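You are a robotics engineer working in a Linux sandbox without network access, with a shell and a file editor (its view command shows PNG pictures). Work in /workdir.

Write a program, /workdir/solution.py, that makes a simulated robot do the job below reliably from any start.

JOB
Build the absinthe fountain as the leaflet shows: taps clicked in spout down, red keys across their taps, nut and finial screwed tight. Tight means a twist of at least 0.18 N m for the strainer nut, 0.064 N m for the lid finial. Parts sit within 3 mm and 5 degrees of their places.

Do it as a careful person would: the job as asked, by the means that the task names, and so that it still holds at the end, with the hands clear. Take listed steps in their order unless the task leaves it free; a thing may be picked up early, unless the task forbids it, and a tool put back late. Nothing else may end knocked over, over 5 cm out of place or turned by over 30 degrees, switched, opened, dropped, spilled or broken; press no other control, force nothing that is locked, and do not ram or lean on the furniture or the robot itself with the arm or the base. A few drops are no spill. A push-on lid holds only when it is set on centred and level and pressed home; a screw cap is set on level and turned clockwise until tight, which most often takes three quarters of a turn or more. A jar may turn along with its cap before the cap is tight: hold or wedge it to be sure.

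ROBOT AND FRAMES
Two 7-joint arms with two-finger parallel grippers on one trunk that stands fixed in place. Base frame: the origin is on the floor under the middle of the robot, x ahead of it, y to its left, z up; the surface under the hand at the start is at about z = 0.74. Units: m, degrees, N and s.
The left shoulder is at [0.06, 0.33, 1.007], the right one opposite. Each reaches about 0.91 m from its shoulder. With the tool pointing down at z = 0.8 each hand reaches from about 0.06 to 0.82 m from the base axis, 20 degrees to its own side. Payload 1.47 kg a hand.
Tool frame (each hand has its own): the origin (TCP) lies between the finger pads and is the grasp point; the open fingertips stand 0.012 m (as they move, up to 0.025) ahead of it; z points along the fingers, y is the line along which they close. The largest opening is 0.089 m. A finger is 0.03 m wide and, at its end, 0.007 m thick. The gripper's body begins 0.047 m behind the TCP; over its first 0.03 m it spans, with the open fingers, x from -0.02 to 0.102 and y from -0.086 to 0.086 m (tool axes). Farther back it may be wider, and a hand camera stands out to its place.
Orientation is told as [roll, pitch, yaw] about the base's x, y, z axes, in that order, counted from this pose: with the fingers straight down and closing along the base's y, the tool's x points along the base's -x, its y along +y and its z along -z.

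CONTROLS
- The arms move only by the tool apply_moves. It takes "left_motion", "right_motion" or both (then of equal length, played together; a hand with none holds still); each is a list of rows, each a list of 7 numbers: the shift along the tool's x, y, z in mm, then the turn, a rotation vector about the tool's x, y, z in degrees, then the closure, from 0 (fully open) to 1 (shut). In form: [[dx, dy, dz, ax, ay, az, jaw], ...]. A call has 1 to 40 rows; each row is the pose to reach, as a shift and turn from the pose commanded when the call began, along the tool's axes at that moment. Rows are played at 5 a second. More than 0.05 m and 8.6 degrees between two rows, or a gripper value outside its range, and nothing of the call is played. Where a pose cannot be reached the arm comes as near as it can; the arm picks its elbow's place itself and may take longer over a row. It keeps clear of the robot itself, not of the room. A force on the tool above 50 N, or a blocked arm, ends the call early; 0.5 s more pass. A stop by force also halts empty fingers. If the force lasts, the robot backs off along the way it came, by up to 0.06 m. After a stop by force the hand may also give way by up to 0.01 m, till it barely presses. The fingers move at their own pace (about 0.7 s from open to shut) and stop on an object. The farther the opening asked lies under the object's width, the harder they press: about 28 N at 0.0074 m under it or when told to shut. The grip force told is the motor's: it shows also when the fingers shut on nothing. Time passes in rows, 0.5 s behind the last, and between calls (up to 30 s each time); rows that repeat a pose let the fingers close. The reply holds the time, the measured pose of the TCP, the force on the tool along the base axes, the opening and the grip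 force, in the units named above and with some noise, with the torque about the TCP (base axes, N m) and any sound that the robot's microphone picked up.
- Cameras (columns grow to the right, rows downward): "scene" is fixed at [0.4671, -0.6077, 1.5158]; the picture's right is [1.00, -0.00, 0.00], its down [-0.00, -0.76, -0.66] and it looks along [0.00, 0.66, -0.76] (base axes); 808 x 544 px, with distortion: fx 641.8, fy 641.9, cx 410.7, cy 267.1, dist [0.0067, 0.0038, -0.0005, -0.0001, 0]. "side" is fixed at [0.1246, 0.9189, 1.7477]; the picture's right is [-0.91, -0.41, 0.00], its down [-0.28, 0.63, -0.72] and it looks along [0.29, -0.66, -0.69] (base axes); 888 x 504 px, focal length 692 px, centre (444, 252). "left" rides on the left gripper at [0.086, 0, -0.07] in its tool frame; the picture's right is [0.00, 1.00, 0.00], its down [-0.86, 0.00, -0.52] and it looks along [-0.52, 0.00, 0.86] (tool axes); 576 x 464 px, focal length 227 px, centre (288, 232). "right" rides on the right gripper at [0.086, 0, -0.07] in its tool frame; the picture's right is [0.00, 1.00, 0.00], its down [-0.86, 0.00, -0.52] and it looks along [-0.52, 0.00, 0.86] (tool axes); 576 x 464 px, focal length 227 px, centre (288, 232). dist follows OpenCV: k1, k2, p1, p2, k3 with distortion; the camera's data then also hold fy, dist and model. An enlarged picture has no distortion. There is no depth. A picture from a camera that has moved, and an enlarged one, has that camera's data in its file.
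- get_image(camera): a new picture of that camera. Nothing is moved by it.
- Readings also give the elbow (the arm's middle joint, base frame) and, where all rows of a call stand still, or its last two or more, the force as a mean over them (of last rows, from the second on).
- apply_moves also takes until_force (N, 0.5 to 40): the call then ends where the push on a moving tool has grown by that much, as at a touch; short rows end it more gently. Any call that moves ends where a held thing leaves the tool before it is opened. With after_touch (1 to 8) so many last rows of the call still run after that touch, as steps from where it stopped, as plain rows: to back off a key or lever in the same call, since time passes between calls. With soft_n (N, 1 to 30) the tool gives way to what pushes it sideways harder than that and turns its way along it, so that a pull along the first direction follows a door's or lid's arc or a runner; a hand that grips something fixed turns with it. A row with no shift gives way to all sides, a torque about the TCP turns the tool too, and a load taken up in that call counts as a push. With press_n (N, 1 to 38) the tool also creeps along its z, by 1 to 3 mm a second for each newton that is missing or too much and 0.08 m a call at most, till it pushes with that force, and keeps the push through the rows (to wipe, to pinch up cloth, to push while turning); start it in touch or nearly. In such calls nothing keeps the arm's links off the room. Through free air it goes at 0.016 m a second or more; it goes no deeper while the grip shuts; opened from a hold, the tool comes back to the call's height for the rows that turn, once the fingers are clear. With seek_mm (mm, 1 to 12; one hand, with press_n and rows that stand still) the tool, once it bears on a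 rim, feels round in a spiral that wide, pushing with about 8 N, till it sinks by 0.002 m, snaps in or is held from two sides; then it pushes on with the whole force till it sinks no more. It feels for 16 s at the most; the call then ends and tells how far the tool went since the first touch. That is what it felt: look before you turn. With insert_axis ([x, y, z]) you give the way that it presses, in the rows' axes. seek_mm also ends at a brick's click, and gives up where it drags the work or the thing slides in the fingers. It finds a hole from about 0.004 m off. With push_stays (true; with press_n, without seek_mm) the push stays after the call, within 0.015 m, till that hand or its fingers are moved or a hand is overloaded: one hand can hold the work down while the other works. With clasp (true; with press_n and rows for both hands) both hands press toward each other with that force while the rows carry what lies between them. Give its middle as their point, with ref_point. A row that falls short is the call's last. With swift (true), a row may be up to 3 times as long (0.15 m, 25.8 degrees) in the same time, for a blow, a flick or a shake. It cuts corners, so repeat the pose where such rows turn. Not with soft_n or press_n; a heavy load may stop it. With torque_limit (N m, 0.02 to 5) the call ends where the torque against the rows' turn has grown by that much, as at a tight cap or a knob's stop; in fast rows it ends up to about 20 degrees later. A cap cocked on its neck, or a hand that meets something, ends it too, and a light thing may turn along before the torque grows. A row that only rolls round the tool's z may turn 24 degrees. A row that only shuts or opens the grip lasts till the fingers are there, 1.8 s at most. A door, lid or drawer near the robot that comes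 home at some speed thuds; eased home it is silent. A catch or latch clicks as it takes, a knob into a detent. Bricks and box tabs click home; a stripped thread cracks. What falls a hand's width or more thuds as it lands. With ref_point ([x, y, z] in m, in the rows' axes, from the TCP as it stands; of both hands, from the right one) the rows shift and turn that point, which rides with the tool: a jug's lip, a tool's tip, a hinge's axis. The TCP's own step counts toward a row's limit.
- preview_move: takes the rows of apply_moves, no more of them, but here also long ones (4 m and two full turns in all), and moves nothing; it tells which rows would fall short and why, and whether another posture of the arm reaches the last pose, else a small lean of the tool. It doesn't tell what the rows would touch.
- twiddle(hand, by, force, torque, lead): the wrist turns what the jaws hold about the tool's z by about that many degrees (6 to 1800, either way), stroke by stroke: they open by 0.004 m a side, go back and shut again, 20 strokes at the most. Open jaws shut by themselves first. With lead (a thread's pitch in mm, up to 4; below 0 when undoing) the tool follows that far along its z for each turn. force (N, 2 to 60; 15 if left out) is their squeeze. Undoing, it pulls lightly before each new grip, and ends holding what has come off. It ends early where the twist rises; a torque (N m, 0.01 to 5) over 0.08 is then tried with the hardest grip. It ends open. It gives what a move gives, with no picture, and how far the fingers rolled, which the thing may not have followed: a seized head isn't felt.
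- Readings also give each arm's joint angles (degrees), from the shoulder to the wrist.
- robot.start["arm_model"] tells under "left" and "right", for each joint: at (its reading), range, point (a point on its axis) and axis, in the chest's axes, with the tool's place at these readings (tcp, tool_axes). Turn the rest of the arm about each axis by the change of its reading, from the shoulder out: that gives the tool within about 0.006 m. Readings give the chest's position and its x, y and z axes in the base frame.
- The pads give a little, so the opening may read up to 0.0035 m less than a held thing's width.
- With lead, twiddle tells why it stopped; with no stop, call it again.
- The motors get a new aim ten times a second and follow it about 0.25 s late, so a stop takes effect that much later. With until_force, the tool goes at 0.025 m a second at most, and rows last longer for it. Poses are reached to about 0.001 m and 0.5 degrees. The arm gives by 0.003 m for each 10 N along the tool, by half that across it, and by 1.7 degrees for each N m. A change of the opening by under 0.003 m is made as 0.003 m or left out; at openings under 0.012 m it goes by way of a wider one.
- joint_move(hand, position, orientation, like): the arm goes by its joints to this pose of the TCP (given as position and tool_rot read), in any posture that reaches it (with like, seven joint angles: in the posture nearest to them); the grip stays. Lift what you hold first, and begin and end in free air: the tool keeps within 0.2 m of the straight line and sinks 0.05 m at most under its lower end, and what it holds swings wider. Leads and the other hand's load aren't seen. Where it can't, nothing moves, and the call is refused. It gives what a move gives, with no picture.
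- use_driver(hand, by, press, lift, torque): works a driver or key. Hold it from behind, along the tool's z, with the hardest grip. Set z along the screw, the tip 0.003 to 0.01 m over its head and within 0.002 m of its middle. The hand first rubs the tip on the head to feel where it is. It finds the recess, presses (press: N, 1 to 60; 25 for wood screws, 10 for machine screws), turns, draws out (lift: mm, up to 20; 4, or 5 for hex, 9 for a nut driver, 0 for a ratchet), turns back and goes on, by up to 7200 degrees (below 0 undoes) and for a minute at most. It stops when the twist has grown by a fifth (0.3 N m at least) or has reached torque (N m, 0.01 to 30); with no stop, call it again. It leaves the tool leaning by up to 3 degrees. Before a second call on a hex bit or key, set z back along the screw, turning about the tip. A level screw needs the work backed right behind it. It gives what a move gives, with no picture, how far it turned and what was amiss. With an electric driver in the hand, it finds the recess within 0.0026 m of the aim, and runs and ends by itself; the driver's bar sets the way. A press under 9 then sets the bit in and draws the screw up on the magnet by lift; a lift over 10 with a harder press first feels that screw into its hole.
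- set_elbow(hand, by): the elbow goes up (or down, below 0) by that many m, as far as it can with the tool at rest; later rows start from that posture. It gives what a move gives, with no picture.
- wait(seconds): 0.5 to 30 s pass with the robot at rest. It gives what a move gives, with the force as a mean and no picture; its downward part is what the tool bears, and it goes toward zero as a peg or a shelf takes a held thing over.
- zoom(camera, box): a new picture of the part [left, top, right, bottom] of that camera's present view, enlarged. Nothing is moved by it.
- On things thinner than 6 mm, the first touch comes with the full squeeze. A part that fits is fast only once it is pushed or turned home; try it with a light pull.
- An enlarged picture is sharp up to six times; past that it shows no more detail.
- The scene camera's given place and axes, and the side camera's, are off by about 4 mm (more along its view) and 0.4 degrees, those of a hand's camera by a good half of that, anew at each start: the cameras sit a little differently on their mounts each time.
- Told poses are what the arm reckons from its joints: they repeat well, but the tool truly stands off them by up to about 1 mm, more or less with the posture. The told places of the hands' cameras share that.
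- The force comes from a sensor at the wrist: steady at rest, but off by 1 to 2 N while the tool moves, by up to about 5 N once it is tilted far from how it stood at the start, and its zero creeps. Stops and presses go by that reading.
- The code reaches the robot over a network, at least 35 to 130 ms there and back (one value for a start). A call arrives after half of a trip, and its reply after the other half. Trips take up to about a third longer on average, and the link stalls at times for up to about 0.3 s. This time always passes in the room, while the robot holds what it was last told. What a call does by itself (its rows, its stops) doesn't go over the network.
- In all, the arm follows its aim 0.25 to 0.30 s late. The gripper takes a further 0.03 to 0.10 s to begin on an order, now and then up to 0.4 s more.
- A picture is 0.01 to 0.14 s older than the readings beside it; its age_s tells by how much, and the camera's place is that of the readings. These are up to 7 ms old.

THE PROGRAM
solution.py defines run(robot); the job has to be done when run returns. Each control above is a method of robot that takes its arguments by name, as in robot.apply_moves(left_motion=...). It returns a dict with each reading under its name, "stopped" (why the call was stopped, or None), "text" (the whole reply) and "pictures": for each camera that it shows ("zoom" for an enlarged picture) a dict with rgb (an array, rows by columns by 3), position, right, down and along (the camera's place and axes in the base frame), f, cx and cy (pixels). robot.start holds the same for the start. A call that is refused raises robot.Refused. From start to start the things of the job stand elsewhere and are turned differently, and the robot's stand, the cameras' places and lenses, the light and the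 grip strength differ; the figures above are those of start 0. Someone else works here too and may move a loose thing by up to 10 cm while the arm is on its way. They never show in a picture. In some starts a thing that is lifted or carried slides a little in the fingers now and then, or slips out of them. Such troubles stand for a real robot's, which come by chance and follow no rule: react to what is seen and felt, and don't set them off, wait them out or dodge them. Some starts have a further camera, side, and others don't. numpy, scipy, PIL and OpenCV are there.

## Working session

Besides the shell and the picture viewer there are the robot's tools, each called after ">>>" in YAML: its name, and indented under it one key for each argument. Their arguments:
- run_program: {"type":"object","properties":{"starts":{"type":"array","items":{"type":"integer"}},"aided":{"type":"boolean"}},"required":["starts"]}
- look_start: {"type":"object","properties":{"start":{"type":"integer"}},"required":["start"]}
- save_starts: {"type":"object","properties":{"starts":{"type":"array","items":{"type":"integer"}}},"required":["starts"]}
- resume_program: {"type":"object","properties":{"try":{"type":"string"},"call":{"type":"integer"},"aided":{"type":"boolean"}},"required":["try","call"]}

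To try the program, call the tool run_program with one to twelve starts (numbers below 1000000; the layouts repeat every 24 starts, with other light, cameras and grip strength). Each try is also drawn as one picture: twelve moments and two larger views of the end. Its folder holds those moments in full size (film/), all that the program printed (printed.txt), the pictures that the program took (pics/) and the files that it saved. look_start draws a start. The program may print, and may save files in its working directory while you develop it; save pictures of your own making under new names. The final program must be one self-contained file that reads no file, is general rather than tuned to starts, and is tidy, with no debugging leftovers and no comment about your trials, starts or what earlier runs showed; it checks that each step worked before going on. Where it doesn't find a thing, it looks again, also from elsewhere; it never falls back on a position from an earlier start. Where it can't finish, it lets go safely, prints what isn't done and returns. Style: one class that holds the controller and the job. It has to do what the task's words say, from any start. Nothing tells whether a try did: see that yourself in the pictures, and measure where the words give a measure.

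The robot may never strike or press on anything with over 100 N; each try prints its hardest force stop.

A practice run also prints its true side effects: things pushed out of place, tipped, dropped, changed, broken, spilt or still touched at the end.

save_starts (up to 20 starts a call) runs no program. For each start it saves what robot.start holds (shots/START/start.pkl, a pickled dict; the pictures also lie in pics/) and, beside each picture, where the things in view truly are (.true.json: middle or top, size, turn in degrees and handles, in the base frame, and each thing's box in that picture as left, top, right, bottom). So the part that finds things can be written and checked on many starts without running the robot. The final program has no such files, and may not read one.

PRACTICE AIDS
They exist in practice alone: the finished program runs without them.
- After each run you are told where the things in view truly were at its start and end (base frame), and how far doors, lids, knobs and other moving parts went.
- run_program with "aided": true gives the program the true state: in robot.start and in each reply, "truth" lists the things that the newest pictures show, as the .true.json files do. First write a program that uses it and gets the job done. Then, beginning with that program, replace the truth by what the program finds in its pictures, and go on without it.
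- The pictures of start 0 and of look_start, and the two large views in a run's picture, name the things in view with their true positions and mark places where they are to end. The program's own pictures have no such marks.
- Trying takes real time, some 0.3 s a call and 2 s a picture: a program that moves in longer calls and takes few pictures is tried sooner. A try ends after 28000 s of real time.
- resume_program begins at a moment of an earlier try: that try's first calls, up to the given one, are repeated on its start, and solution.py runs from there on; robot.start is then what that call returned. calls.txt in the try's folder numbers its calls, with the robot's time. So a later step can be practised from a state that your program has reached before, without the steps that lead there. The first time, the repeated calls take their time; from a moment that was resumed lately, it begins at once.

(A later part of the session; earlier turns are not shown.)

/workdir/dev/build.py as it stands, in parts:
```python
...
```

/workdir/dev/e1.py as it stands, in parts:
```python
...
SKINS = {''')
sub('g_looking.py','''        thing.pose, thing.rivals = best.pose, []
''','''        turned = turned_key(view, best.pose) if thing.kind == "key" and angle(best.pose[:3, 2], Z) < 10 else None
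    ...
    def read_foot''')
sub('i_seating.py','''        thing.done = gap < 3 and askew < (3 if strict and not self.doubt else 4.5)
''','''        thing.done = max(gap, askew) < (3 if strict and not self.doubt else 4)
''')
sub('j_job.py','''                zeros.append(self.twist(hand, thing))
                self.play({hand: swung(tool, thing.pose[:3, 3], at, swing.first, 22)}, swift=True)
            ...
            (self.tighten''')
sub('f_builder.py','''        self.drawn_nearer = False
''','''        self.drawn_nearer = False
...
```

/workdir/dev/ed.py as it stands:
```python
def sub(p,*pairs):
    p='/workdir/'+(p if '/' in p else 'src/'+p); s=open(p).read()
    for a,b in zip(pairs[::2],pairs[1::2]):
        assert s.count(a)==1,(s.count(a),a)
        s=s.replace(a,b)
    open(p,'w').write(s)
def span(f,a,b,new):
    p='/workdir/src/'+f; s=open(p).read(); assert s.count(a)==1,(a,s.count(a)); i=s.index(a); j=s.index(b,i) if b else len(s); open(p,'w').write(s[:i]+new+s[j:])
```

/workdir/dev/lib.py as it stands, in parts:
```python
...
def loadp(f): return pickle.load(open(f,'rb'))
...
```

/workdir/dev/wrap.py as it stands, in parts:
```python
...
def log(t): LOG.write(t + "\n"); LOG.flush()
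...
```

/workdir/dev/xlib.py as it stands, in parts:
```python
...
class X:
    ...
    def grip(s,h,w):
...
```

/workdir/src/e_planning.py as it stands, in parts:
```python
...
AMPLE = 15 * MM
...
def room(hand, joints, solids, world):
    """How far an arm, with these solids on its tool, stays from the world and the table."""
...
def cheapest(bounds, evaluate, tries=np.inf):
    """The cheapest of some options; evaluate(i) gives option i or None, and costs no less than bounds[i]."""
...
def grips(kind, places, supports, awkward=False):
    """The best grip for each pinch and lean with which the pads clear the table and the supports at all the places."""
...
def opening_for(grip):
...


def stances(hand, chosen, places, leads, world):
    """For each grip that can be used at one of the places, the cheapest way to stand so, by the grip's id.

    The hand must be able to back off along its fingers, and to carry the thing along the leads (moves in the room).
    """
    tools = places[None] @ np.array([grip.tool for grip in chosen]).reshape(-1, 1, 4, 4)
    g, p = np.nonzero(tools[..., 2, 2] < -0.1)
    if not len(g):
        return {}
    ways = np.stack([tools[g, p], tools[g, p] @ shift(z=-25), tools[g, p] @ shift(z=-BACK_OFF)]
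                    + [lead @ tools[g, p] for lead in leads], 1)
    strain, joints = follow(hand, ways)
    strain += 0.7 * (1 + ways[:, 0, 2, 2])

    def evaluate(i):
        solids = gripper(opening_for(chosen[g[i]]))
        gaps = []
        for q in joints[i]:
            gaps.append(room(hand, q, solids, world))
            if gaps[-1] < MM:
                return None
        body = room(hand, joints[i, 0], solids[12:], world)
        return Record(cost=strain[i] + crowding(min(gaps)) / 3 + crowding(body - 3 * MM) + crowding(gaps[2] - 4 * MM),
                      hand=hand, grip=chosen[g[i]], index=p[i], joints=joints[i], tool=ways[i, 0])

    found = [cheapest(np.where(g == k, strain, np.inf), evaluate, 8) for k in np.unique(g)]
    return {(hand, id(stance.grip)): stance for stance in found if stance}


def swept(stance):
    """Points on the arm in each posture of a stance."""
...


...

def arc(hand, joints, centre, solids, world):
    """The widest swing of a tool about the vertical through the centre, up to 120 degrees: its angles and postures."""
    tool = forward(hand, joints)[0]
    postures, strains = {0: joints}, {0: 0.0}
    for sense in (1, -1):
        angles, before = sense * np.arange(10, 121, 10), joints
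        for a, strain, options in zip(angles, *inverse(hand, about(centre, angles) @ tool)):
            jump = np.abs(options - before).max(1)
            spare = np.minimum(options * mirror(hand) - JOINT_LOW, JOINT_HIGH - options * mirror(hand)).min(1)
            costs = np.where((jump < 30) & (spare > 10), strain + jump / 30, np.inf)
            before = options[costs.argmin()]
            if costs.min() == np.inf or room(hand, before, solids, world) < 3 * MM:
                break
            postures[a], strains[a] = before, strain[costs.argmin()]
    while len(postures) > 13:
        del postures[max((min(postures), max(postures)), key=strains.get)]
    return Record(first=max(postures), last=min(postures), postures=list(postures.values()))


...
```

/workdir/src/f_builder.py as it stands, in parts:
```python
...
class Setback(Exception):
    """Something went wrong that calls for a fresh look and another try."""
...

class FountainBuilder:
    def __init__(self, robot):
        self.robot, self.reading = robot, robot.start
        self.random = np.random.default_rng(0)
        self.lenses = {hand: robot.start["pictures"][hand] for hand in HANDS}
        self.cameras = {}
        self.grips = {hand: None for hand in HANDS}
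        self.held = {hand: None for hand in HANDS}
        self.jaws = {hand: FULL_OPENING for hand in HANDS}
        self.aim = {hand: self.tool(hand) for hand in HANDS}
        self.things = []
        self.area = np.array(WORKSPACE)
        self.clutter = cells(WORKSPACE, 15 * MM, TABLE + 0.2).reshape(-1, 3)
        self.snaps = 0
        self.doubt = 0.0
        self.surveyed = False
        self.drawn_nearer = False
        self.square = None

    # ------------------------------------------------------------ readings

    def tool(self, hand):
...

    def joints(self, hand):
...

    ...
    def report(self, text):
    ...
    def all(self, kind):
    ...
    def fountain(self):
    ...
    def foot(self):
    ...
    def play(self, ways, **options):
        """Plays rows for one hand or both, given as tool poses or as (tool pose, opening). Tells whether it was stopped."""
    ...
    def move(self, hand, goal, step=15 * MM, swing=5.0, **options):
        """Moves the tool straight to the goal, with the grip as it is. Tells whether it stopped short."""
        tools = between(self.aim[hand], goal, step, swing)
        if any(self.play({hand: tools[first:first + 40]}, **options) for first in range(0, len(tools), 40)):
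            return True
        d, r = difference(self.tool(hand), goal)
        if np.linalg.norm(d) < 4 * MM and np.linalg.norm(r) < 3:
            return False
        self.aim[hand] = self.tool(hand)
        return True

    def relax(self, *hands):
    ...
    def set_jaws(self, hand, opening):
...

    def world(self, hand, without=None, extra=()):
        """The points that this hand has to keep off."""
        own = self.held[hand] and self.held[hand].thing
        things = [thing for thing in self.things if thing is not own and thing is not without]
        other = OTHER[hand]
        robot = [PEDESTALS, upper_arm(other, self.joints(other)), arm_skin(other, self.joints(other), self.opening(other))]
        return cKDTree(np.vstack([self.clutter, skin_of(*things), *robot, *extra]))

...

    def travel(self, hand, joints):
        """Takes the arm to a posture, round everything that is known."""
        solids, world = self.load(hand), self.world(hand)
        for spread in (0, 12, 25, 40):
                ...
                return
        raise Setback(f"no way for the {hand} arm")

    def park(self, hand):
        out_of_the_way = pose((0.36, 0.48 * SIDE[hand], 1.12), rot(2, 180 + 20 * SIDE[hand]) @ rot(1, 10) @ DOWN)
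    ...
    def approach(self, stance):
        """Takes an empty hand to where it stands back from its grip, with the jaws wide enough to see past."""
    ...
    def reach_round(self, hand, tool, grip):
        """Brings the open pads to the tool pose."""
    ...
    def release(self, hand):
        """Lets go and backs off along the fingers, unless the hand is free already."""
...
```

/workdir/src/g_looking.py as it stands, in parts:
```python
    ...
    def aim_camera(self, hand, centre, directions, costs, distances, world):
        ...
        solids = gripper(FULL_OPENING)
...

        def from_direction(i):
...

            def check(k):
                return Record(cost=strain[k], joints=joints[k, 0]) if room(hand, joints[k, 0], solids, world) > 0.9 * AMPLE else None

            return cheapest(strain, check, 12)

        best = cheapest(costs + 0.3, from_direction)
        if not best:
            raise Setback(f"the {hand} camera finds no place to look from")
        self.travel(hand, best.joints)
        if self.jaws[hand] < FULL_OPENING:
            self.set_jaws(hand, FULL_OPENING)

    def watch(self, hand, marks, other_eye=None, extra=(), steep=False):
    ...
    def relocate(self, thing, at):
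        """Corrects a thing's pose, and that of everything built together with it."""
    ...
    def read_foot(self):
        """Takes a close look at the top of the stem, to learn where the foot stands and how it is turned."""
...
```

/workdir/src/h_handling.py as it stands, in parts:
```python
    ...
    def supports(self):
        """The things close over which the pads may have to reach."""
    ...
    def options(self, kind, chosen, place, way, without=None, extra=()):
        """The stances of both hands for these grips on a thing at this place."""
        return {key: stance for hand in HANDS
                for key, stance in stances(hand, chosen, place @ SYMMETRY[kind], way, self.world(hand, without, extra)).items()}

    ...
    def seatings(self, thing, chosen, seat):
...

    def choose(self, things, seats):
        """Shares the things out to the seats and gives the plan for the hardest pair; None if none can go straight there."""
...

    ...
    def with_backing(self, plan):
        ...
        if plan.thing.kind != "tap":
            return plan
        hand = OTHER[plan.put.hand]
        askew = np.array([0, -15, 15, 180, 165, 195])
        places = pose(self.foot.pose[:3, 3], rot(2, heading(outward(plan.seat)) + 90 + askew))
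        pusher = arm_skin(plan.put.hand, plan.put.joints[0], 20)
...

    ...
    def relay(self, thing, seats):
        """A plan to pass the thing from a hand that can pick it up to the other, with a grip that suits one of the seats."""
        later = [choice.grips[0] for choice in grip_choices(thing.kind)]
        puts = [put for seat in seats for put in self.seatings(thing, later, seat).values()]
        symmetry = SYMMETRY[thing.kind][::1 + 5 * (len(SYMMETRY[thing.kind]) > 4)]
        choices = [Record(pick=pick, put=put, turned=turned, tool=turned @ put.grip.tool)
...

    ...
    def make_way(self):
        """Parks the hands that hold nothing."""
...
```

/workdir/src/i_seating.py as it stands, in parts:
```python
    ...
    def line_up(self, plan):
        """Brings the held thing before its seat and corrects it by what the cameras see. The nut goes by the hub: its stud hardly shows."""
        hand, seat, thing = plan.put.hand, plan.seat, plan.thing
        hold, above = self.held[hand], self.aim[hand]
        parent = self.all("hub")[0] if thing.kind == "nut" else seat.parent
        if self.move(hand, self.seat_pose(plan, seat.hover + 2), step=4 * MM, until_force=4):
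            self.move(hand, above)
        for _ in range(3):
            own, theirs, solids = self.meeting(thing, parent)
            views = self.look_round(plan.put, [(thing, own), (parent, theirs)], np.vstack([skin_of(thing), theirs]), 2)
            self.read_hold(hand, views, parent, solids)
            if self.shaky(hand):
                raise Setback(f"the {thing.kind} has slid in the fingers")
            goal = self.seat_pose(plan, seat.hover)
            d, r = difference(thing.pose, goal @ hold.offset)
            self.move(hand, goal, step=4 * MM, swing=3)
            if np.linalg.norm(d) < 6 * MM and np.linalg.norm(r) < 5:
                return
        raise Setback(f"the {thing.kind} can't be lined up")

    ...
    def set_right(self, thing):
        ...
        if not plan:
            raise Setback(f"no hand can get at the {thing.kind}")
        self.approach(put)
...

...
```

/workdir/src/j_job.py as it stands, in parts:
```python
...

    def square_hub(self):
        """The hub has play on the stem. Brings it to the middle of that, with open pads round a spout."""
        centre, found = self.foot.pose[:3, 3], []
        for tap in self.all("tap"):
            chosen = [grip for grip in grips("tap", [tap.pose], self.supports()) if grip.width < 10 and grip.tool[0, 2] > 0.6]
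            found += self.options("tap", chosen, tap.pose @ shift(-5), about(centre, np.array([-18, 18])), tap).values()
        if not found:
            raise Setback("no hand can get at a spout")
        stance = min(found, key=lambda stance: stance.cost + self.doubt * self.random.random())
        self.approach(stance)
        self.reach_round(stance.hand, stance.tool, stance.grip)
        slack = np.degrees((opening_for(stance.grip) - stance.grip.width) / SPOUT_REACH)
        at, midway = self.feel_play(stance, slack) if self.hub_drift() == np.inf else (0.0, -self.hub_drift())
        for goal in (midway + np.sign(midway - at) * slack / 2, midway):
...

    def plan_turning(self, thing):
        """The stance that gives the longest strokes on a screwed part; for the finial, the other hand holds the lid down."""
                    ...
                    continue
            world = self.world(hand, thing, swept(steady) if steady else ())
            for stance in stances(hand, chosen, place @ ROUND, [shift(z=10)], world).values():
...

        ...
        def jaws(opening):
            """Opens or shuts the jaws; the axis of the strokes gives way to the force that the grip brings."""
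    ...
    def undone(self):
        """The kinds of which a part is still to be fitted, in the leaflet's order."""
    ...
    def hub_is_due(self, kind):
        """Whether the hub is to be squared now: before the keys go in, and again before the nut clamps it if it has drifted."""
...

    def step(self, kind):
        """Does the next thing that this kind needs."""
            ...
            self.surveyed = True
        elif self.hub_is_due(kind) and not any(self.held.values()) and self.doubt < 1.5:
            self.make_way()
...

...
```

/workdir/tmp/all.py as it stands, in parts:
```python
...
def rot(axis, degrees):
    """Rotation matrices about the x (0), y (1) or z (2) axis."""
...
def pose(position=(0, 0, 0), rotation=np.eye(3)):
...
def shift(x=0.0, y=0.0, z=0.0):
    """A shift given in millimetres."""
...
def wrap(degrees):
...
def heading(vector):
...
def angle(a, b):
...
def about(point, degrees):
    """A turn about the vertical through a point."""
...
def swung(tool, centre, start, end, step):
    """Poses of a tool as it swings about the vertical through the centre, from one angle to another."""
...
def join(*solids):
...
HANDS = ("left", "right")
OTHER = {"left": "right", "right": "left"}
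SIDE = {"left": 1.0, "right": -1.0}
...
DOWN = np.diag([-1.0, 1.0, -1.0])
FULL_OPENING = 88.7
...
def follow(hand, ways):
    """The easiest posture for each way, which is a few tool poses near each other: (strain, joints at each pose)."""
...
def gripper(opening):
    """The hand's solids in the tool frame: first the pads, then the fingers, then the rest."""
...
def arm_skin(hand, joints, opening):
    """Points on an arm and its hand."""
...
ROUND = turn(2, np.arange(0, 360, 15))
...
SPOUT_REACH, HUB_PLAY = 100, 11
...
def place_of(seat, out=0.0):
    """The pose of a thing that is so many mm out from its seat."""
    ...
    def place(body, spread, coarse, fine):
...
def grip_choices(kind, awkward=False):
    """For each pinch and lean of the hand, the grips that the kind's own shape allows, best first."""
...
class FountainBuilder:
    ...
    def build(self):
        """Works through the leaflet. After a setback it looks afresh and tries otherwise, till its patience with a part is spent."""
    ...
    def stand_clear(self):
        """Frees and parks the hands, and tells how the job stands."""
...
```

```bash
cd /workdir/dev; python3 - <<'EOF'
from ed import *
sub('f_builder.py','''    def travel(self, hand, joints):
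        """Takes the arm to a posture, round everything that is known."""''','''    def find_way(self, hand, joints):
        """Takes the arm to a posture, round everything that is known. Tells whether it got there."""''',
'''                return
        raise Setback(f"no way for the {hand} arm")
''','''                return True
        return False

    def travel(self, hand, joints):
        if not self.find_way(hand, joints):
            raise Setback(f"no way for the {hand} arm")
''')
sub('g_looking.py','''                return Record(cost=strain[k], joints=joints[k, 0]) if room(hand, joints[k, 0], solids, world) > 0.9 * AMPLE else None
''','''                roomy = room(hand, joints[k, 0], solids, world) > 0.9 * AMPLE
                return Record(cost=strain[k], joints=joints[k, 0], direction=d) if roomy else None
''',
'''        best = cheapest(costs + 0.3, from_direction)
        if not best:
            raise Setback(f"the {hand} camera finds no place to look from")
        self.travel(hand, best.joints)
        if self.jaws[hand] < FULL_OPENING:
            self.set_jaws(hand, FULL_OPENING)
''','''        for _ in range(3):
            best = cheapest(costs + 0.3, from_direction)
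            if not best:
                break
            if self.find_way(hand, best.joints):
                if self.jaws[hand] < FULL_OPENING:
                    self.set_jaws(hand, FULL_OPENING)
                return
            costs = costs + 3 * (angle(directions, best.direction) < 35)
        raise Setback(f"the {hand} camera finds no place to look from")
''')
sub('i_seating.py','if thing.kind == "nut" else seat.parent','if thing.kind in ("bowl", "nut") else seat.parent',
'''"""Brings the held thing before its seat and corrects it by what the cameras see. The nut goes by the hub: its stud hardly shows."""''',
'''"""Brings the held thing before its seat and corrects it by what the cameras see.

        The bowl and the nut go by the hub, for the stud hardly shows through the glass.
        """''')
sub('j_job.py','''    def square_hub(self):
        """The hub has play on the stem. Brings it to the middle of that, with open pads round a spout."""
        centre, found = self.foot.pose[:3, 3], []
        for tap in self.all("tap"):
            chosen = [grip for grip in grips("tap", [tap.pose], self.supports()) if grip.width < 10 and grip.tool[0, 2] > 0.6]
            found += self.options("tap", chosen, tap.pose @ shift(-5), about(centre, np.array([-18, 18])), tap).values()
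        if not found:
            raise Setback("no hand can get at a spout")
        stance = min(found, key=lambda stance: stance.cost + self.doubt * self.random.random())
''','''    def at_spouts(self, swings):
        """The stances with open pads round a spout from which the hand can swing about the stem by these angles, easiest first."""
        found = []
        for tap in self.all("tap"):
            chosen = [grip for grip in grips("tap", [tap.pose], self.supports()) if grip.width < 10 and grip.tool[0, 2] > 0.6]
            found += self.options("tap", chosen, tap.pose @ shift(-5), about(self.foot.pose[:3, 3], np.array(swings)), tap).values()
        if not found:
            raise Setback("no hand can get at a spout")
        return sorted(found, key=lambda stance: stance.cost + self.doubt * self.random.random())

    def square_hub(self):
        """The hub has play on the stem. Brings it to the middle of that."""
        centre, stance = self.foot.pose[:3, 3], self.at_spouts([-18, 18])[0]
''',
'''    def plan_turning(self, thing):''','''    def plan_quarter(self):
        """A stance to push a spout a quarter turn clockwise, and one in which the other hand goes round with the finial."""
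        centre, finial = self.foot.pose[:3, 3], self.all("finial")[0]
        for push in self.at_spouts([-10]):
            hand, other = push.hand, OTHER[push.hand]
            swing = arc(hand, push.joints[0], centre, gripper(opening_for(push.grip)), self.world(hand, *self.fountain()), (-1,))
            if swing.last > -90:
                continue
            world = self.world(other, finial, extra=[arm_skin(hand, joints, opening_for(push.grip)) for joints in swing.postures[:10]])
            chosen = grips("finial", [finial.pose], self.supports())
            for pivot in sorted(stances(other, chosen, finial.pose @ ROUND, [], world).values(), key=lambda stance: stance.cost):
                pivot.arc = arc(other, pivot.joints[0], centre, gripper(opening_for(pivot.grip)), world)
                if pivot.arc.first - pivot.arc.last >= 90:
                    return push, pivot
        raise Setback("the hands can't turn the fountain")

    def turn_fountain(self):
        """Turns the whole fountain a quarter, so that its far tap comes within reach."""
        centre, (push, pivot) = self.foot.pose[:3, 3], self.plan_quarter()
        for key in self.all("key"):
            key.done = False
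        self.approach(pivot)
        start = about(centre, max(pivot.arc.last + 90, 0)) @ pivot.tool
        self.reach_round(pivot.hand, pivot.tool, pivot.grip)
        self.play({pivot.hand: swung(pivot.tool, centre, 0, max(pivot.arc.last + 90, 0), 8)})
        self.approach(push)
        self.reach_round(push.hand, push.tool, push.grip)
        self.set_jaws(pivot.hand, 0)
        stopped = self.play({push.hand: swung(push.tool, centre, 0, -90, 2.4), pivot.hand: swung(start, centre, 0, -90, 2.4)}, until_force=12)
        reached = wrap(heading(self.tool(push.hand)[:3, 3] - centre) - heading(push.tool[:3, 3] - centre))
        self.relocate(self.foot, about(centre, min(reached + 4, 0)) @ self.foot.pose)
        self.play({push.hand: swung(self.aim[push.hand], centre, 0, 4, 1)})
        for hand in (push.hand, pivot.hand):
            self.release(hand)
        if stopped:
            raise Setback("the fountain doesn't turn freely")
        self.read_foot()
        self.report("the fountain is turned by a quarter")

    def plan_turning(self, thing):''',
'world = self.world(hand, thing, swept(steady) if steady else ())','world = self.world(hand, thing, extra=swept(steady) if steady else ())',
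'''    def step(self, kind):''','''    def out_of_reach(self, seats):
        """Whether keys are due at these seats of the closed fountain, and no hand can bring one to any of them."""
        key = self.all("key")[0]
        return self.undone() == ["key"] and not any(self.seatings(key, grips("key", [place_of(seat)], self.supports()), seat) for seat in seats)

    def step(self, kind):''')
sub('f_builder.py','''    def world(self, hand, without=None, extra=()):
        """The points that this hand has to keep off."""
        own = self.held[hand] and self.held[hand].thing
        things = [thing for thing in self.things if thing is not own and thing is not without]''',
'''    def world(self, hand, *without, extra=()):
        """The points that this hand has to keep off."""
        without += (self.held[hand] and self.held[hand].thing,)
        things = [thing for thing in self.things if not any(thing is other for other in without)]''')
sub('h_handling.py','self.world(hand, without, extra)','self.world(hand, without, extra=extra)')
sub('e_planning.py','def arc(hand, joints, centre, solids, world):','def arc(hand, joints, centre, solids, world, senses=(1, -1)):','for sense in (1, -1):\n        angles','for sense in senses:\n        angles')
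EOF
grep -n "self.world(" ../src/*.py | grep -v "world(hand)" | cut -c1-190
```

```text
../src/f_builder.py:176:        roomy = room(stance.hand, stance.joints[2], gripper(50), self.world(stance.hand)) > 5 * MM
../src/g_looking.py:96:        self.aim_camera(hand, centre, directions, costs, (0.19, 0.24, 0.3), self.world(hand, extra=extra))
../src/h_handling.py:11:                for key, stance in stances(hand, chosen, place @ SYMMETRY[kind], way, self.world(hand, without, extra=extra)).items()}
../src/h_handling.py:71:        plan.backing = easiest(stances(hand, self.stem_grips(False), places, [], self.world(hand, extra=[pusher])).values())
../src/h_handling.py:123:        worlds = {hand: self.world(hand, thing) for hand in HANDS}
../src/h_handling.py:148:        swing = arc(hand, self.joints(hand), centre, gripper(self.opening(hand))[12:], self.world(hand, thing))
../src/h_handling.py:235:        if not stance or room_for(moved(pose(way), solids_of(self.foot)), self.world("left", self.foot)) < 3 * MM:
../src/j_job.py:55:            swing = arc(hand, push.joints[0], centre, gripper(opening_for(push.grip)), self.world(hand, *self.fountain()), (-1,))
../src/j_job.py:58:            world = self.world(other, finial, extra=[arm_skin(hand, joints, opening_for(push.grip)) for joints in swing.postures[:10]])
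../src/j_job.py:97:                steady = easiest(stances(other, PRESSES, sides, [], self.world(other)).values())
../src/j_job.py:100:            world = self.world(hand, thing, extra=swept(steady) if steady else ())
```

```bash
cd /workdir/dev; python3 - <<'EOF'
from ed import *
span('j_job.py','    def out_of_reach(self, seats):','    def step(self, kind):','')
sub('j_job.py','''        elif self.hub_is_due(kind) and''','''        elif self.out_of_reach and self.undone() == ["key"] and not any(self.held.values()):
            self.out_of_reach = False
            self.make_way()
            self.turn_fountain()
        elif self.hub_is_due(kind) and''',
'''                self.surveyed = False
''','''                self.surveyed, self.out_of_reach = False, isinstance(setback, OutOfReach) and kind == "key"
''')
sub('f_builder.py','''class FountainBuilder:''','''class OutOfReach(Setback):
    """No hand can get at a seat."""


class FountainBuilder:''','''        self.square = None
''','''        self.square = None
        self.out_of_reach = False
''')
sub('i_seating.py','raise Setback(f"no hand can get at the {thing.kind}")','raise OutOfReach(f"no hand can get at the {thing.kind}")')
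sub('h_handling.py','''                    return plan
            elif not (any(''','''                    return plan
            elif not self.any_seatings(things[0], seats):
                raise OutOfReach(f"no hand can get at the {kind}'s seat")
            elif not (any(''',
'''        later = [choice.grips[0] for choice in grip_choices(thing.kind)]
        puts = [put for seat in seats for put in self.seatings(thing, later, seat).values()]
''','''        puts = self.any_seatings(thing, seats)
''',
'''    def choose(self, things, seats):''','''    def any_seatings(self, thing, seats):
        """The stances at these seats, with any grip that the thing's shape allows."""
        chosen = [choice.grips[0] for choice in grip_choices(thing.kind)]
        return [put for seat in seats for put in self.seatings(thing, chosen, seat).values()]

    def choose(self, things, seats):''')
EOF
cat > t10.py <<'EOF'
from lib import *
import copy,time
def mk(f):
    st=loadp(glob.glob('/workdir/runs/'+f+'*')[0])[1]
    b=FountainBuilder.__new__(FountainBuilder); b.__dict__.update(st); b.reading={}; b.doubt=0
    for h in HANDS:
        q=follow(h,pose((0.36, 0.48 * SIDE[h], 1.12), rot(2, 180 + 20 * SIDE[h]) @ rot(1, 10) @ DOWN)[None,None])[1][0,0]
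        b.reading[h+'_joint angles']=q; b.reading[h+'_grip_width']=0.0887
    return b
lean=lambda T: round(angle(T[:3,2],-Z))
if __name__=='__main__':
  for f in sys.argv[1:]:
    b=mk(f); t=time.time(); c=b.foot.pose[:3,3]
    try:
        p,v=b.plan_quarter(); o=f'push {p.hand} lean {lean(p.tool)} at {heading(p.tool[:3,3]-c):.0f}; pivot lean {lean(v.tool)} {v.arc.first}..{v.arc.last}'
    except Setback as e: o=str(e)
    print(f,c.round(2),o,f'{time.time()-t:.0f}s',[(round(heading(k.pose[:3,3]-c)),len(b.any_seatings(k,[k.seat]))) for k in b.all('key')],flush=True)
EOF
python3 t10.py 056_start12/s1423 056_start11/s1461 054_start1/s1299 054_start6/s1421 054_start7/s1290
```

```text
056_start12/s1423 [0.67 0.04 0.74] push right lean 45 at -90; pivot lean 30 60..-60 2s [(-90, 13), (90, 11), (0, 0), (-180, 26)]
056_start11/s1461 [0.69 0.09 0.74] push left lean 60 at 177; pivot lean 40 60..-40 2s [(177, 26), (-93, 13), (-3, 0), (87, 11)]
054_start1/s1299 [ 0.63 -0.06  0.74] the hands can't turn the fountain 2s [(0, 0), (-90, 13), (180, 26), (90, 11)]
054_start6/s1421 [ 0.69 -0.07  0.74] push right lean 50 at -88; pivot lean 40 50..-50 2s [(2, 0), (-178, 26), (92, 11), (-88, 13)]
054_start7/s1290 [0.67 0.09 0.74] the hands can't turn the fountain 2s [(-16, 0), (164, 26), (74, 5), (-106, 13)]
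```

```bash
cd /workdir/dev; python3 - <<'EOF'
from ed import *
span('j_job.py','    def plan_quarter(self):','    def plan_turning(self','''    def plan_sweep(self, sweep):
        """A stance to push a spout so many degrees clockwise, and one in which the other hand goes round with the finial; or None."""
        centre, finial = self.foot.pose[:3, 3], self.all("finial")[0]
        for push in self.at_spouts([-10]):
            hand, other = push.hand, OTHER[push.hand]
            swing = arc(hand, push.joints[0], centre, gripper(opening_for(push.grip)), self.world(hand, *self.fountain()), (-1,))
            if swing.last > -sweep:
                continue
            pusher = [arm_skin(hand, joints, opening_for(push.grip)) for joints in swing.postures[:sweep // 10 + 1]]
            world, chosen = self.world(other, finial, extra=pusher + swept(push)), grips("finial", [finial.pose], self.supports())
            for pivot in sorted(stances(other, chosen, finial.pose @ ROUND, [], world).values(), key=lambda stance: stance.cost):
                room_to_turn = arc(other, pivot.joints[0], centre, gripper(opening_for(pivot.grip)), world)
                if room_to_turn.first - room_to_turn.last >= sweep:
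                    return Record(push=push, pivot=pivot, sweep=sweep, ahead=max(room_to_turn.last + sweep, 0))
        return None

    def sweep_round(self, plan):
        """Turns the whole fountain: one hand pushes a spout round while the other keeps the top in its place."""
        centre, push, pivot = self.foot.pose[:3, 3], plan.push, plan.pivot
        self.approach(pivot)
        self.reach_round(pivot.hand, pivot.tool, pivot.grip)
        self.play({pivot.hand: swung(pivot.tool, centre, 0, plan.ahead, 8)})
        self.approach(push)
        self.reach_round(push.hand, push.tool, push.grip)
        self.set_jaws(pivot.hand, 0)
        stopped = self.play({hand: swung(self.aim[hand], centre, 0, -plan.sweep, 2.4) for hand in HANDS}, until_force=12)
        self.play({push.hand: swung(self.aim[push.hand], centre, 0, spout_slack(push.grip) / 2, 1)})
        reached = heading(self.tool(push.hand)[:3, 3] - centre) - heading(push.tool[:3, 3] - centre)
        self.relocate(self.foot, about(centre, reached) @ self.foot.pose)
        for hand in (push.hand, pivot.hand):
            self.release(hand)
        if stopped:
            raise Setback("the fountain doesn't turn freely")
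        self.read_foot()

    def turn_fountain(self):
        """Turns the fountain by a quarter, so that its far tap comes within reach."""
        left = 90
        for key in self.all("key"):
            key.done = False
        while left:
            self.make_way()
            plan = next(filter(None, (self.plan_sweep(sweep) for sweep in range(left, 0, -30))), None)
            if not plan:
                raise Setback("the hands can't turn the fountain")
            self.sweep_round(plan)
            left -= plan.sweep
        self.report("the fountain is turned by a quarter")

''')
sub('j_job.py','''            self.out_of_reach = False
            self.make_way()
''','''            self.out_of_reach = False
''','''        slack = np.degrees((opening_for(stance.grip) - stance.grip.width) / SPOUT_REACH)
''','''        slack = spout_slack(stance.grip)
''')
sub('e_planning.py','''def stances(hand,''','''def spout_slack(grip):
    """How far open pads can swing about the stem without touching the spout between them (degrees)."""
    return np.degrees((opening_for(grip) - grip.width) / SPOUT_REACH)


def stances(hand,''')
sub('dev/t10.py','''        p,v=b.plan_quarter(); o=f'push {p.hand} lean {lean(p.tool)} at {heading(p.tool[:3,3]-c):.0f}; pivot lean {lean(v.tool)} {v.arc.first}..{v.arc.last}\'''',
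'''        left=90; o=''
        while left:
            P=next(filter(None,(b.plan_sweep(s) for s in range(left,0,-30))),None)
            if not P: o+='NONE'; break
            p,v=P.push,P.pivot; o+=f'[{P.sweep} push {p.hand} lean {lean(p.tool)} at {heading(p.tool[:3,3]-c):.0f}; pivot {lean(v.tool)} {P.ahead}]'; left-=P.sweep
            b.relocate(b.foot,about(c,4-P.sweep)@b.foot.pose)''')
EOF
python3 t10.py 056_start12/s1423 056_start11/s1461 054_start1/s1299 054_start6/s1421 054_start7/s1290 $(cd ../runs; ls 052_start[0235]/s1*_key.pkl 056_start{9,10}/s1*_key.pkl | awk -F/ '{a[$1]=$0} END{for(k in a) print a[k]}')
```

```text
056_start12/s1423 [0.67 0.04 0.74] [90 push right lean 45 at -90; pivot 30 30] 2s [(-176, 26), (4, 0), (-86, 13), (94, 11)]
056_start11/s1461 [0.69 0.09 0.74] [90 push left lean 60 at 177; pivot 40 50] 2s [(91, 13), (-179, 26), (-89, 13), (1, 0)]
054_start1/s1299 [ 0.63 -0.06  0.74] [60 push left lean 50 at 180; pivot 20 10][30 push left lean 40 at 124; pivot 20 0] 9s [(-82, 13), (-172, 26), (98, 9), (8, 0)]
054_start6/s1421 [ 0.69 -0.07  0.74] [90 push right lean 50 at -88; pivot 40 40] 2s [(-84, 13), (96, 11), (6, 0), (-174, 26)]
054_start7/s1290 [0.67 0.09 0.74] [60 push right lean 50 at -106; pivot 20 0][30 push right lean 40 at -162; pivot 20 0] 5s [(-98, 13), (82, 11), (-8, 0), (172, 26)]
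052_start0/s1503_key.pkl [0.62 0.04 0.74] [60 push right lean 45 at -88; pivot 20 0][30 push left lean 40 at 126; pivot 20 0] 5s [(100, 13), (-170, 26), (10, 0), (-80, 13)]
052_start2/s1572_key.pkl [ 0.67 -0.06  0.74] [60 push right lean 40 at -91; pivot 30 10][30 push left lean 40 at 123; pivot 20 0] 8s [(-173, 26), (7, 0), (97, 11), (-83, 13)]
052_start3/s1439_key.pkl [ 0.62 -0.01  0.74] [60 push left lean 50 at 179; pivot 20 0][30 push left lean 40 at 123; pivot 20 0] 6s [(-173, 26), (97, 11), (7, 0), (-83, 13)]
056_start9/s1594_key.pkl [ 0.62 -0.01  0.74] [60 push left lean 50 at 180; pivot 20 0][30 push left lean 40 at 124; pivot 20 0] 5s [(-172, 26), (-82, 13), (8, 0), (98, 11)]
052_start5/s1291_key.pkl [ 0.62 -0.05  0.74] [60 push left lean 50 at 172; pivot 20 0][30 push left lean 40 at 116; pivot 20 0] 8s [(90, 11), (0, 0), (-90, 13), (-180, 26)]
056_start10/s1201_key.pkl [ 0.62 -0.01  0.74] [60 push left lean 55 at 177; pivot 20 0][30 push left lean 40 at 121; pivot 20 0] 5s [(-85, 13), (95, 11), (-175, 26), (5, 0)]
```

```bash
cd /workdir; cat > dev/x_watch.py <<'EOF'
def yaws(b):
    T = b.robot._r.get_image(camera="scene")["truth"]; T = T.get("things", []) if isinstance(T, dict) else T
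    d = {}
    for t in T:
        n = t["name"].split()[-1]; m = t.get("centre") or t.get("top")
        if n in ("key", "hub", "nut", "bowl", "foot", "sleeve", "lid", "finial") and m[2] > 0.8 and np.linalg.norm((np.array(m) - b.foot.pose[:3, 3])[:2]) < 0.09:
            if n == "key": n += str(int(round(heading(np.array(m) - b.foot.pose[:3, 3]) / 90)) % 4)
            d[n] = (t["yaw"], m)
    return d
def show(b, tag):
    d = yaws(b); h = d.get("hub", (np.nan, [0, 0]))
    log(f"X #{b.robot.n} {tag} hub {h[0]} {h[1][:2]} keys {[round((d['key%d' % k][0] - h[0] + 45) % 90 - 45) if 'key%d' % k in d and h[0] == h[0] else None for k in range(4)]} | " + " ".join(f"{n} {d[n][0]:.0f}" for n in ("foot", "sleeve", "bowl", "nut", "lid", "finial") if n in d))
def hook(name, before=False):
    f = getattr(Dev, name)
    def g(self, *a, **k):
        on = sum(t.built for t in self.all("key")) > 0
        if on and before: show(self, "pre-" + name)
        r = f(self, *a, **k)
        if on: show(self, name)
        return r
    setattr(Dev, name, g)
for n in ("feed", "sweep_round", "turn_tight", "hold_down", "square_hub"): hook(n, True)
for n in ("approve", "start_thread", "set_right"): hook(n)
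def main(b):
    b.build()
    if not b.undone():
        b.doubt = 0
        try: b.turn_fountain()
        except Setback as e: b.report(e); b.surveyed = False
        b.build()
    b.stand_clear(); show(b, "end")
EOF
python3 dev/build.py doubt=3 main=dev/x_watch.py
```

```text
125499 bytes 2446 lines
```

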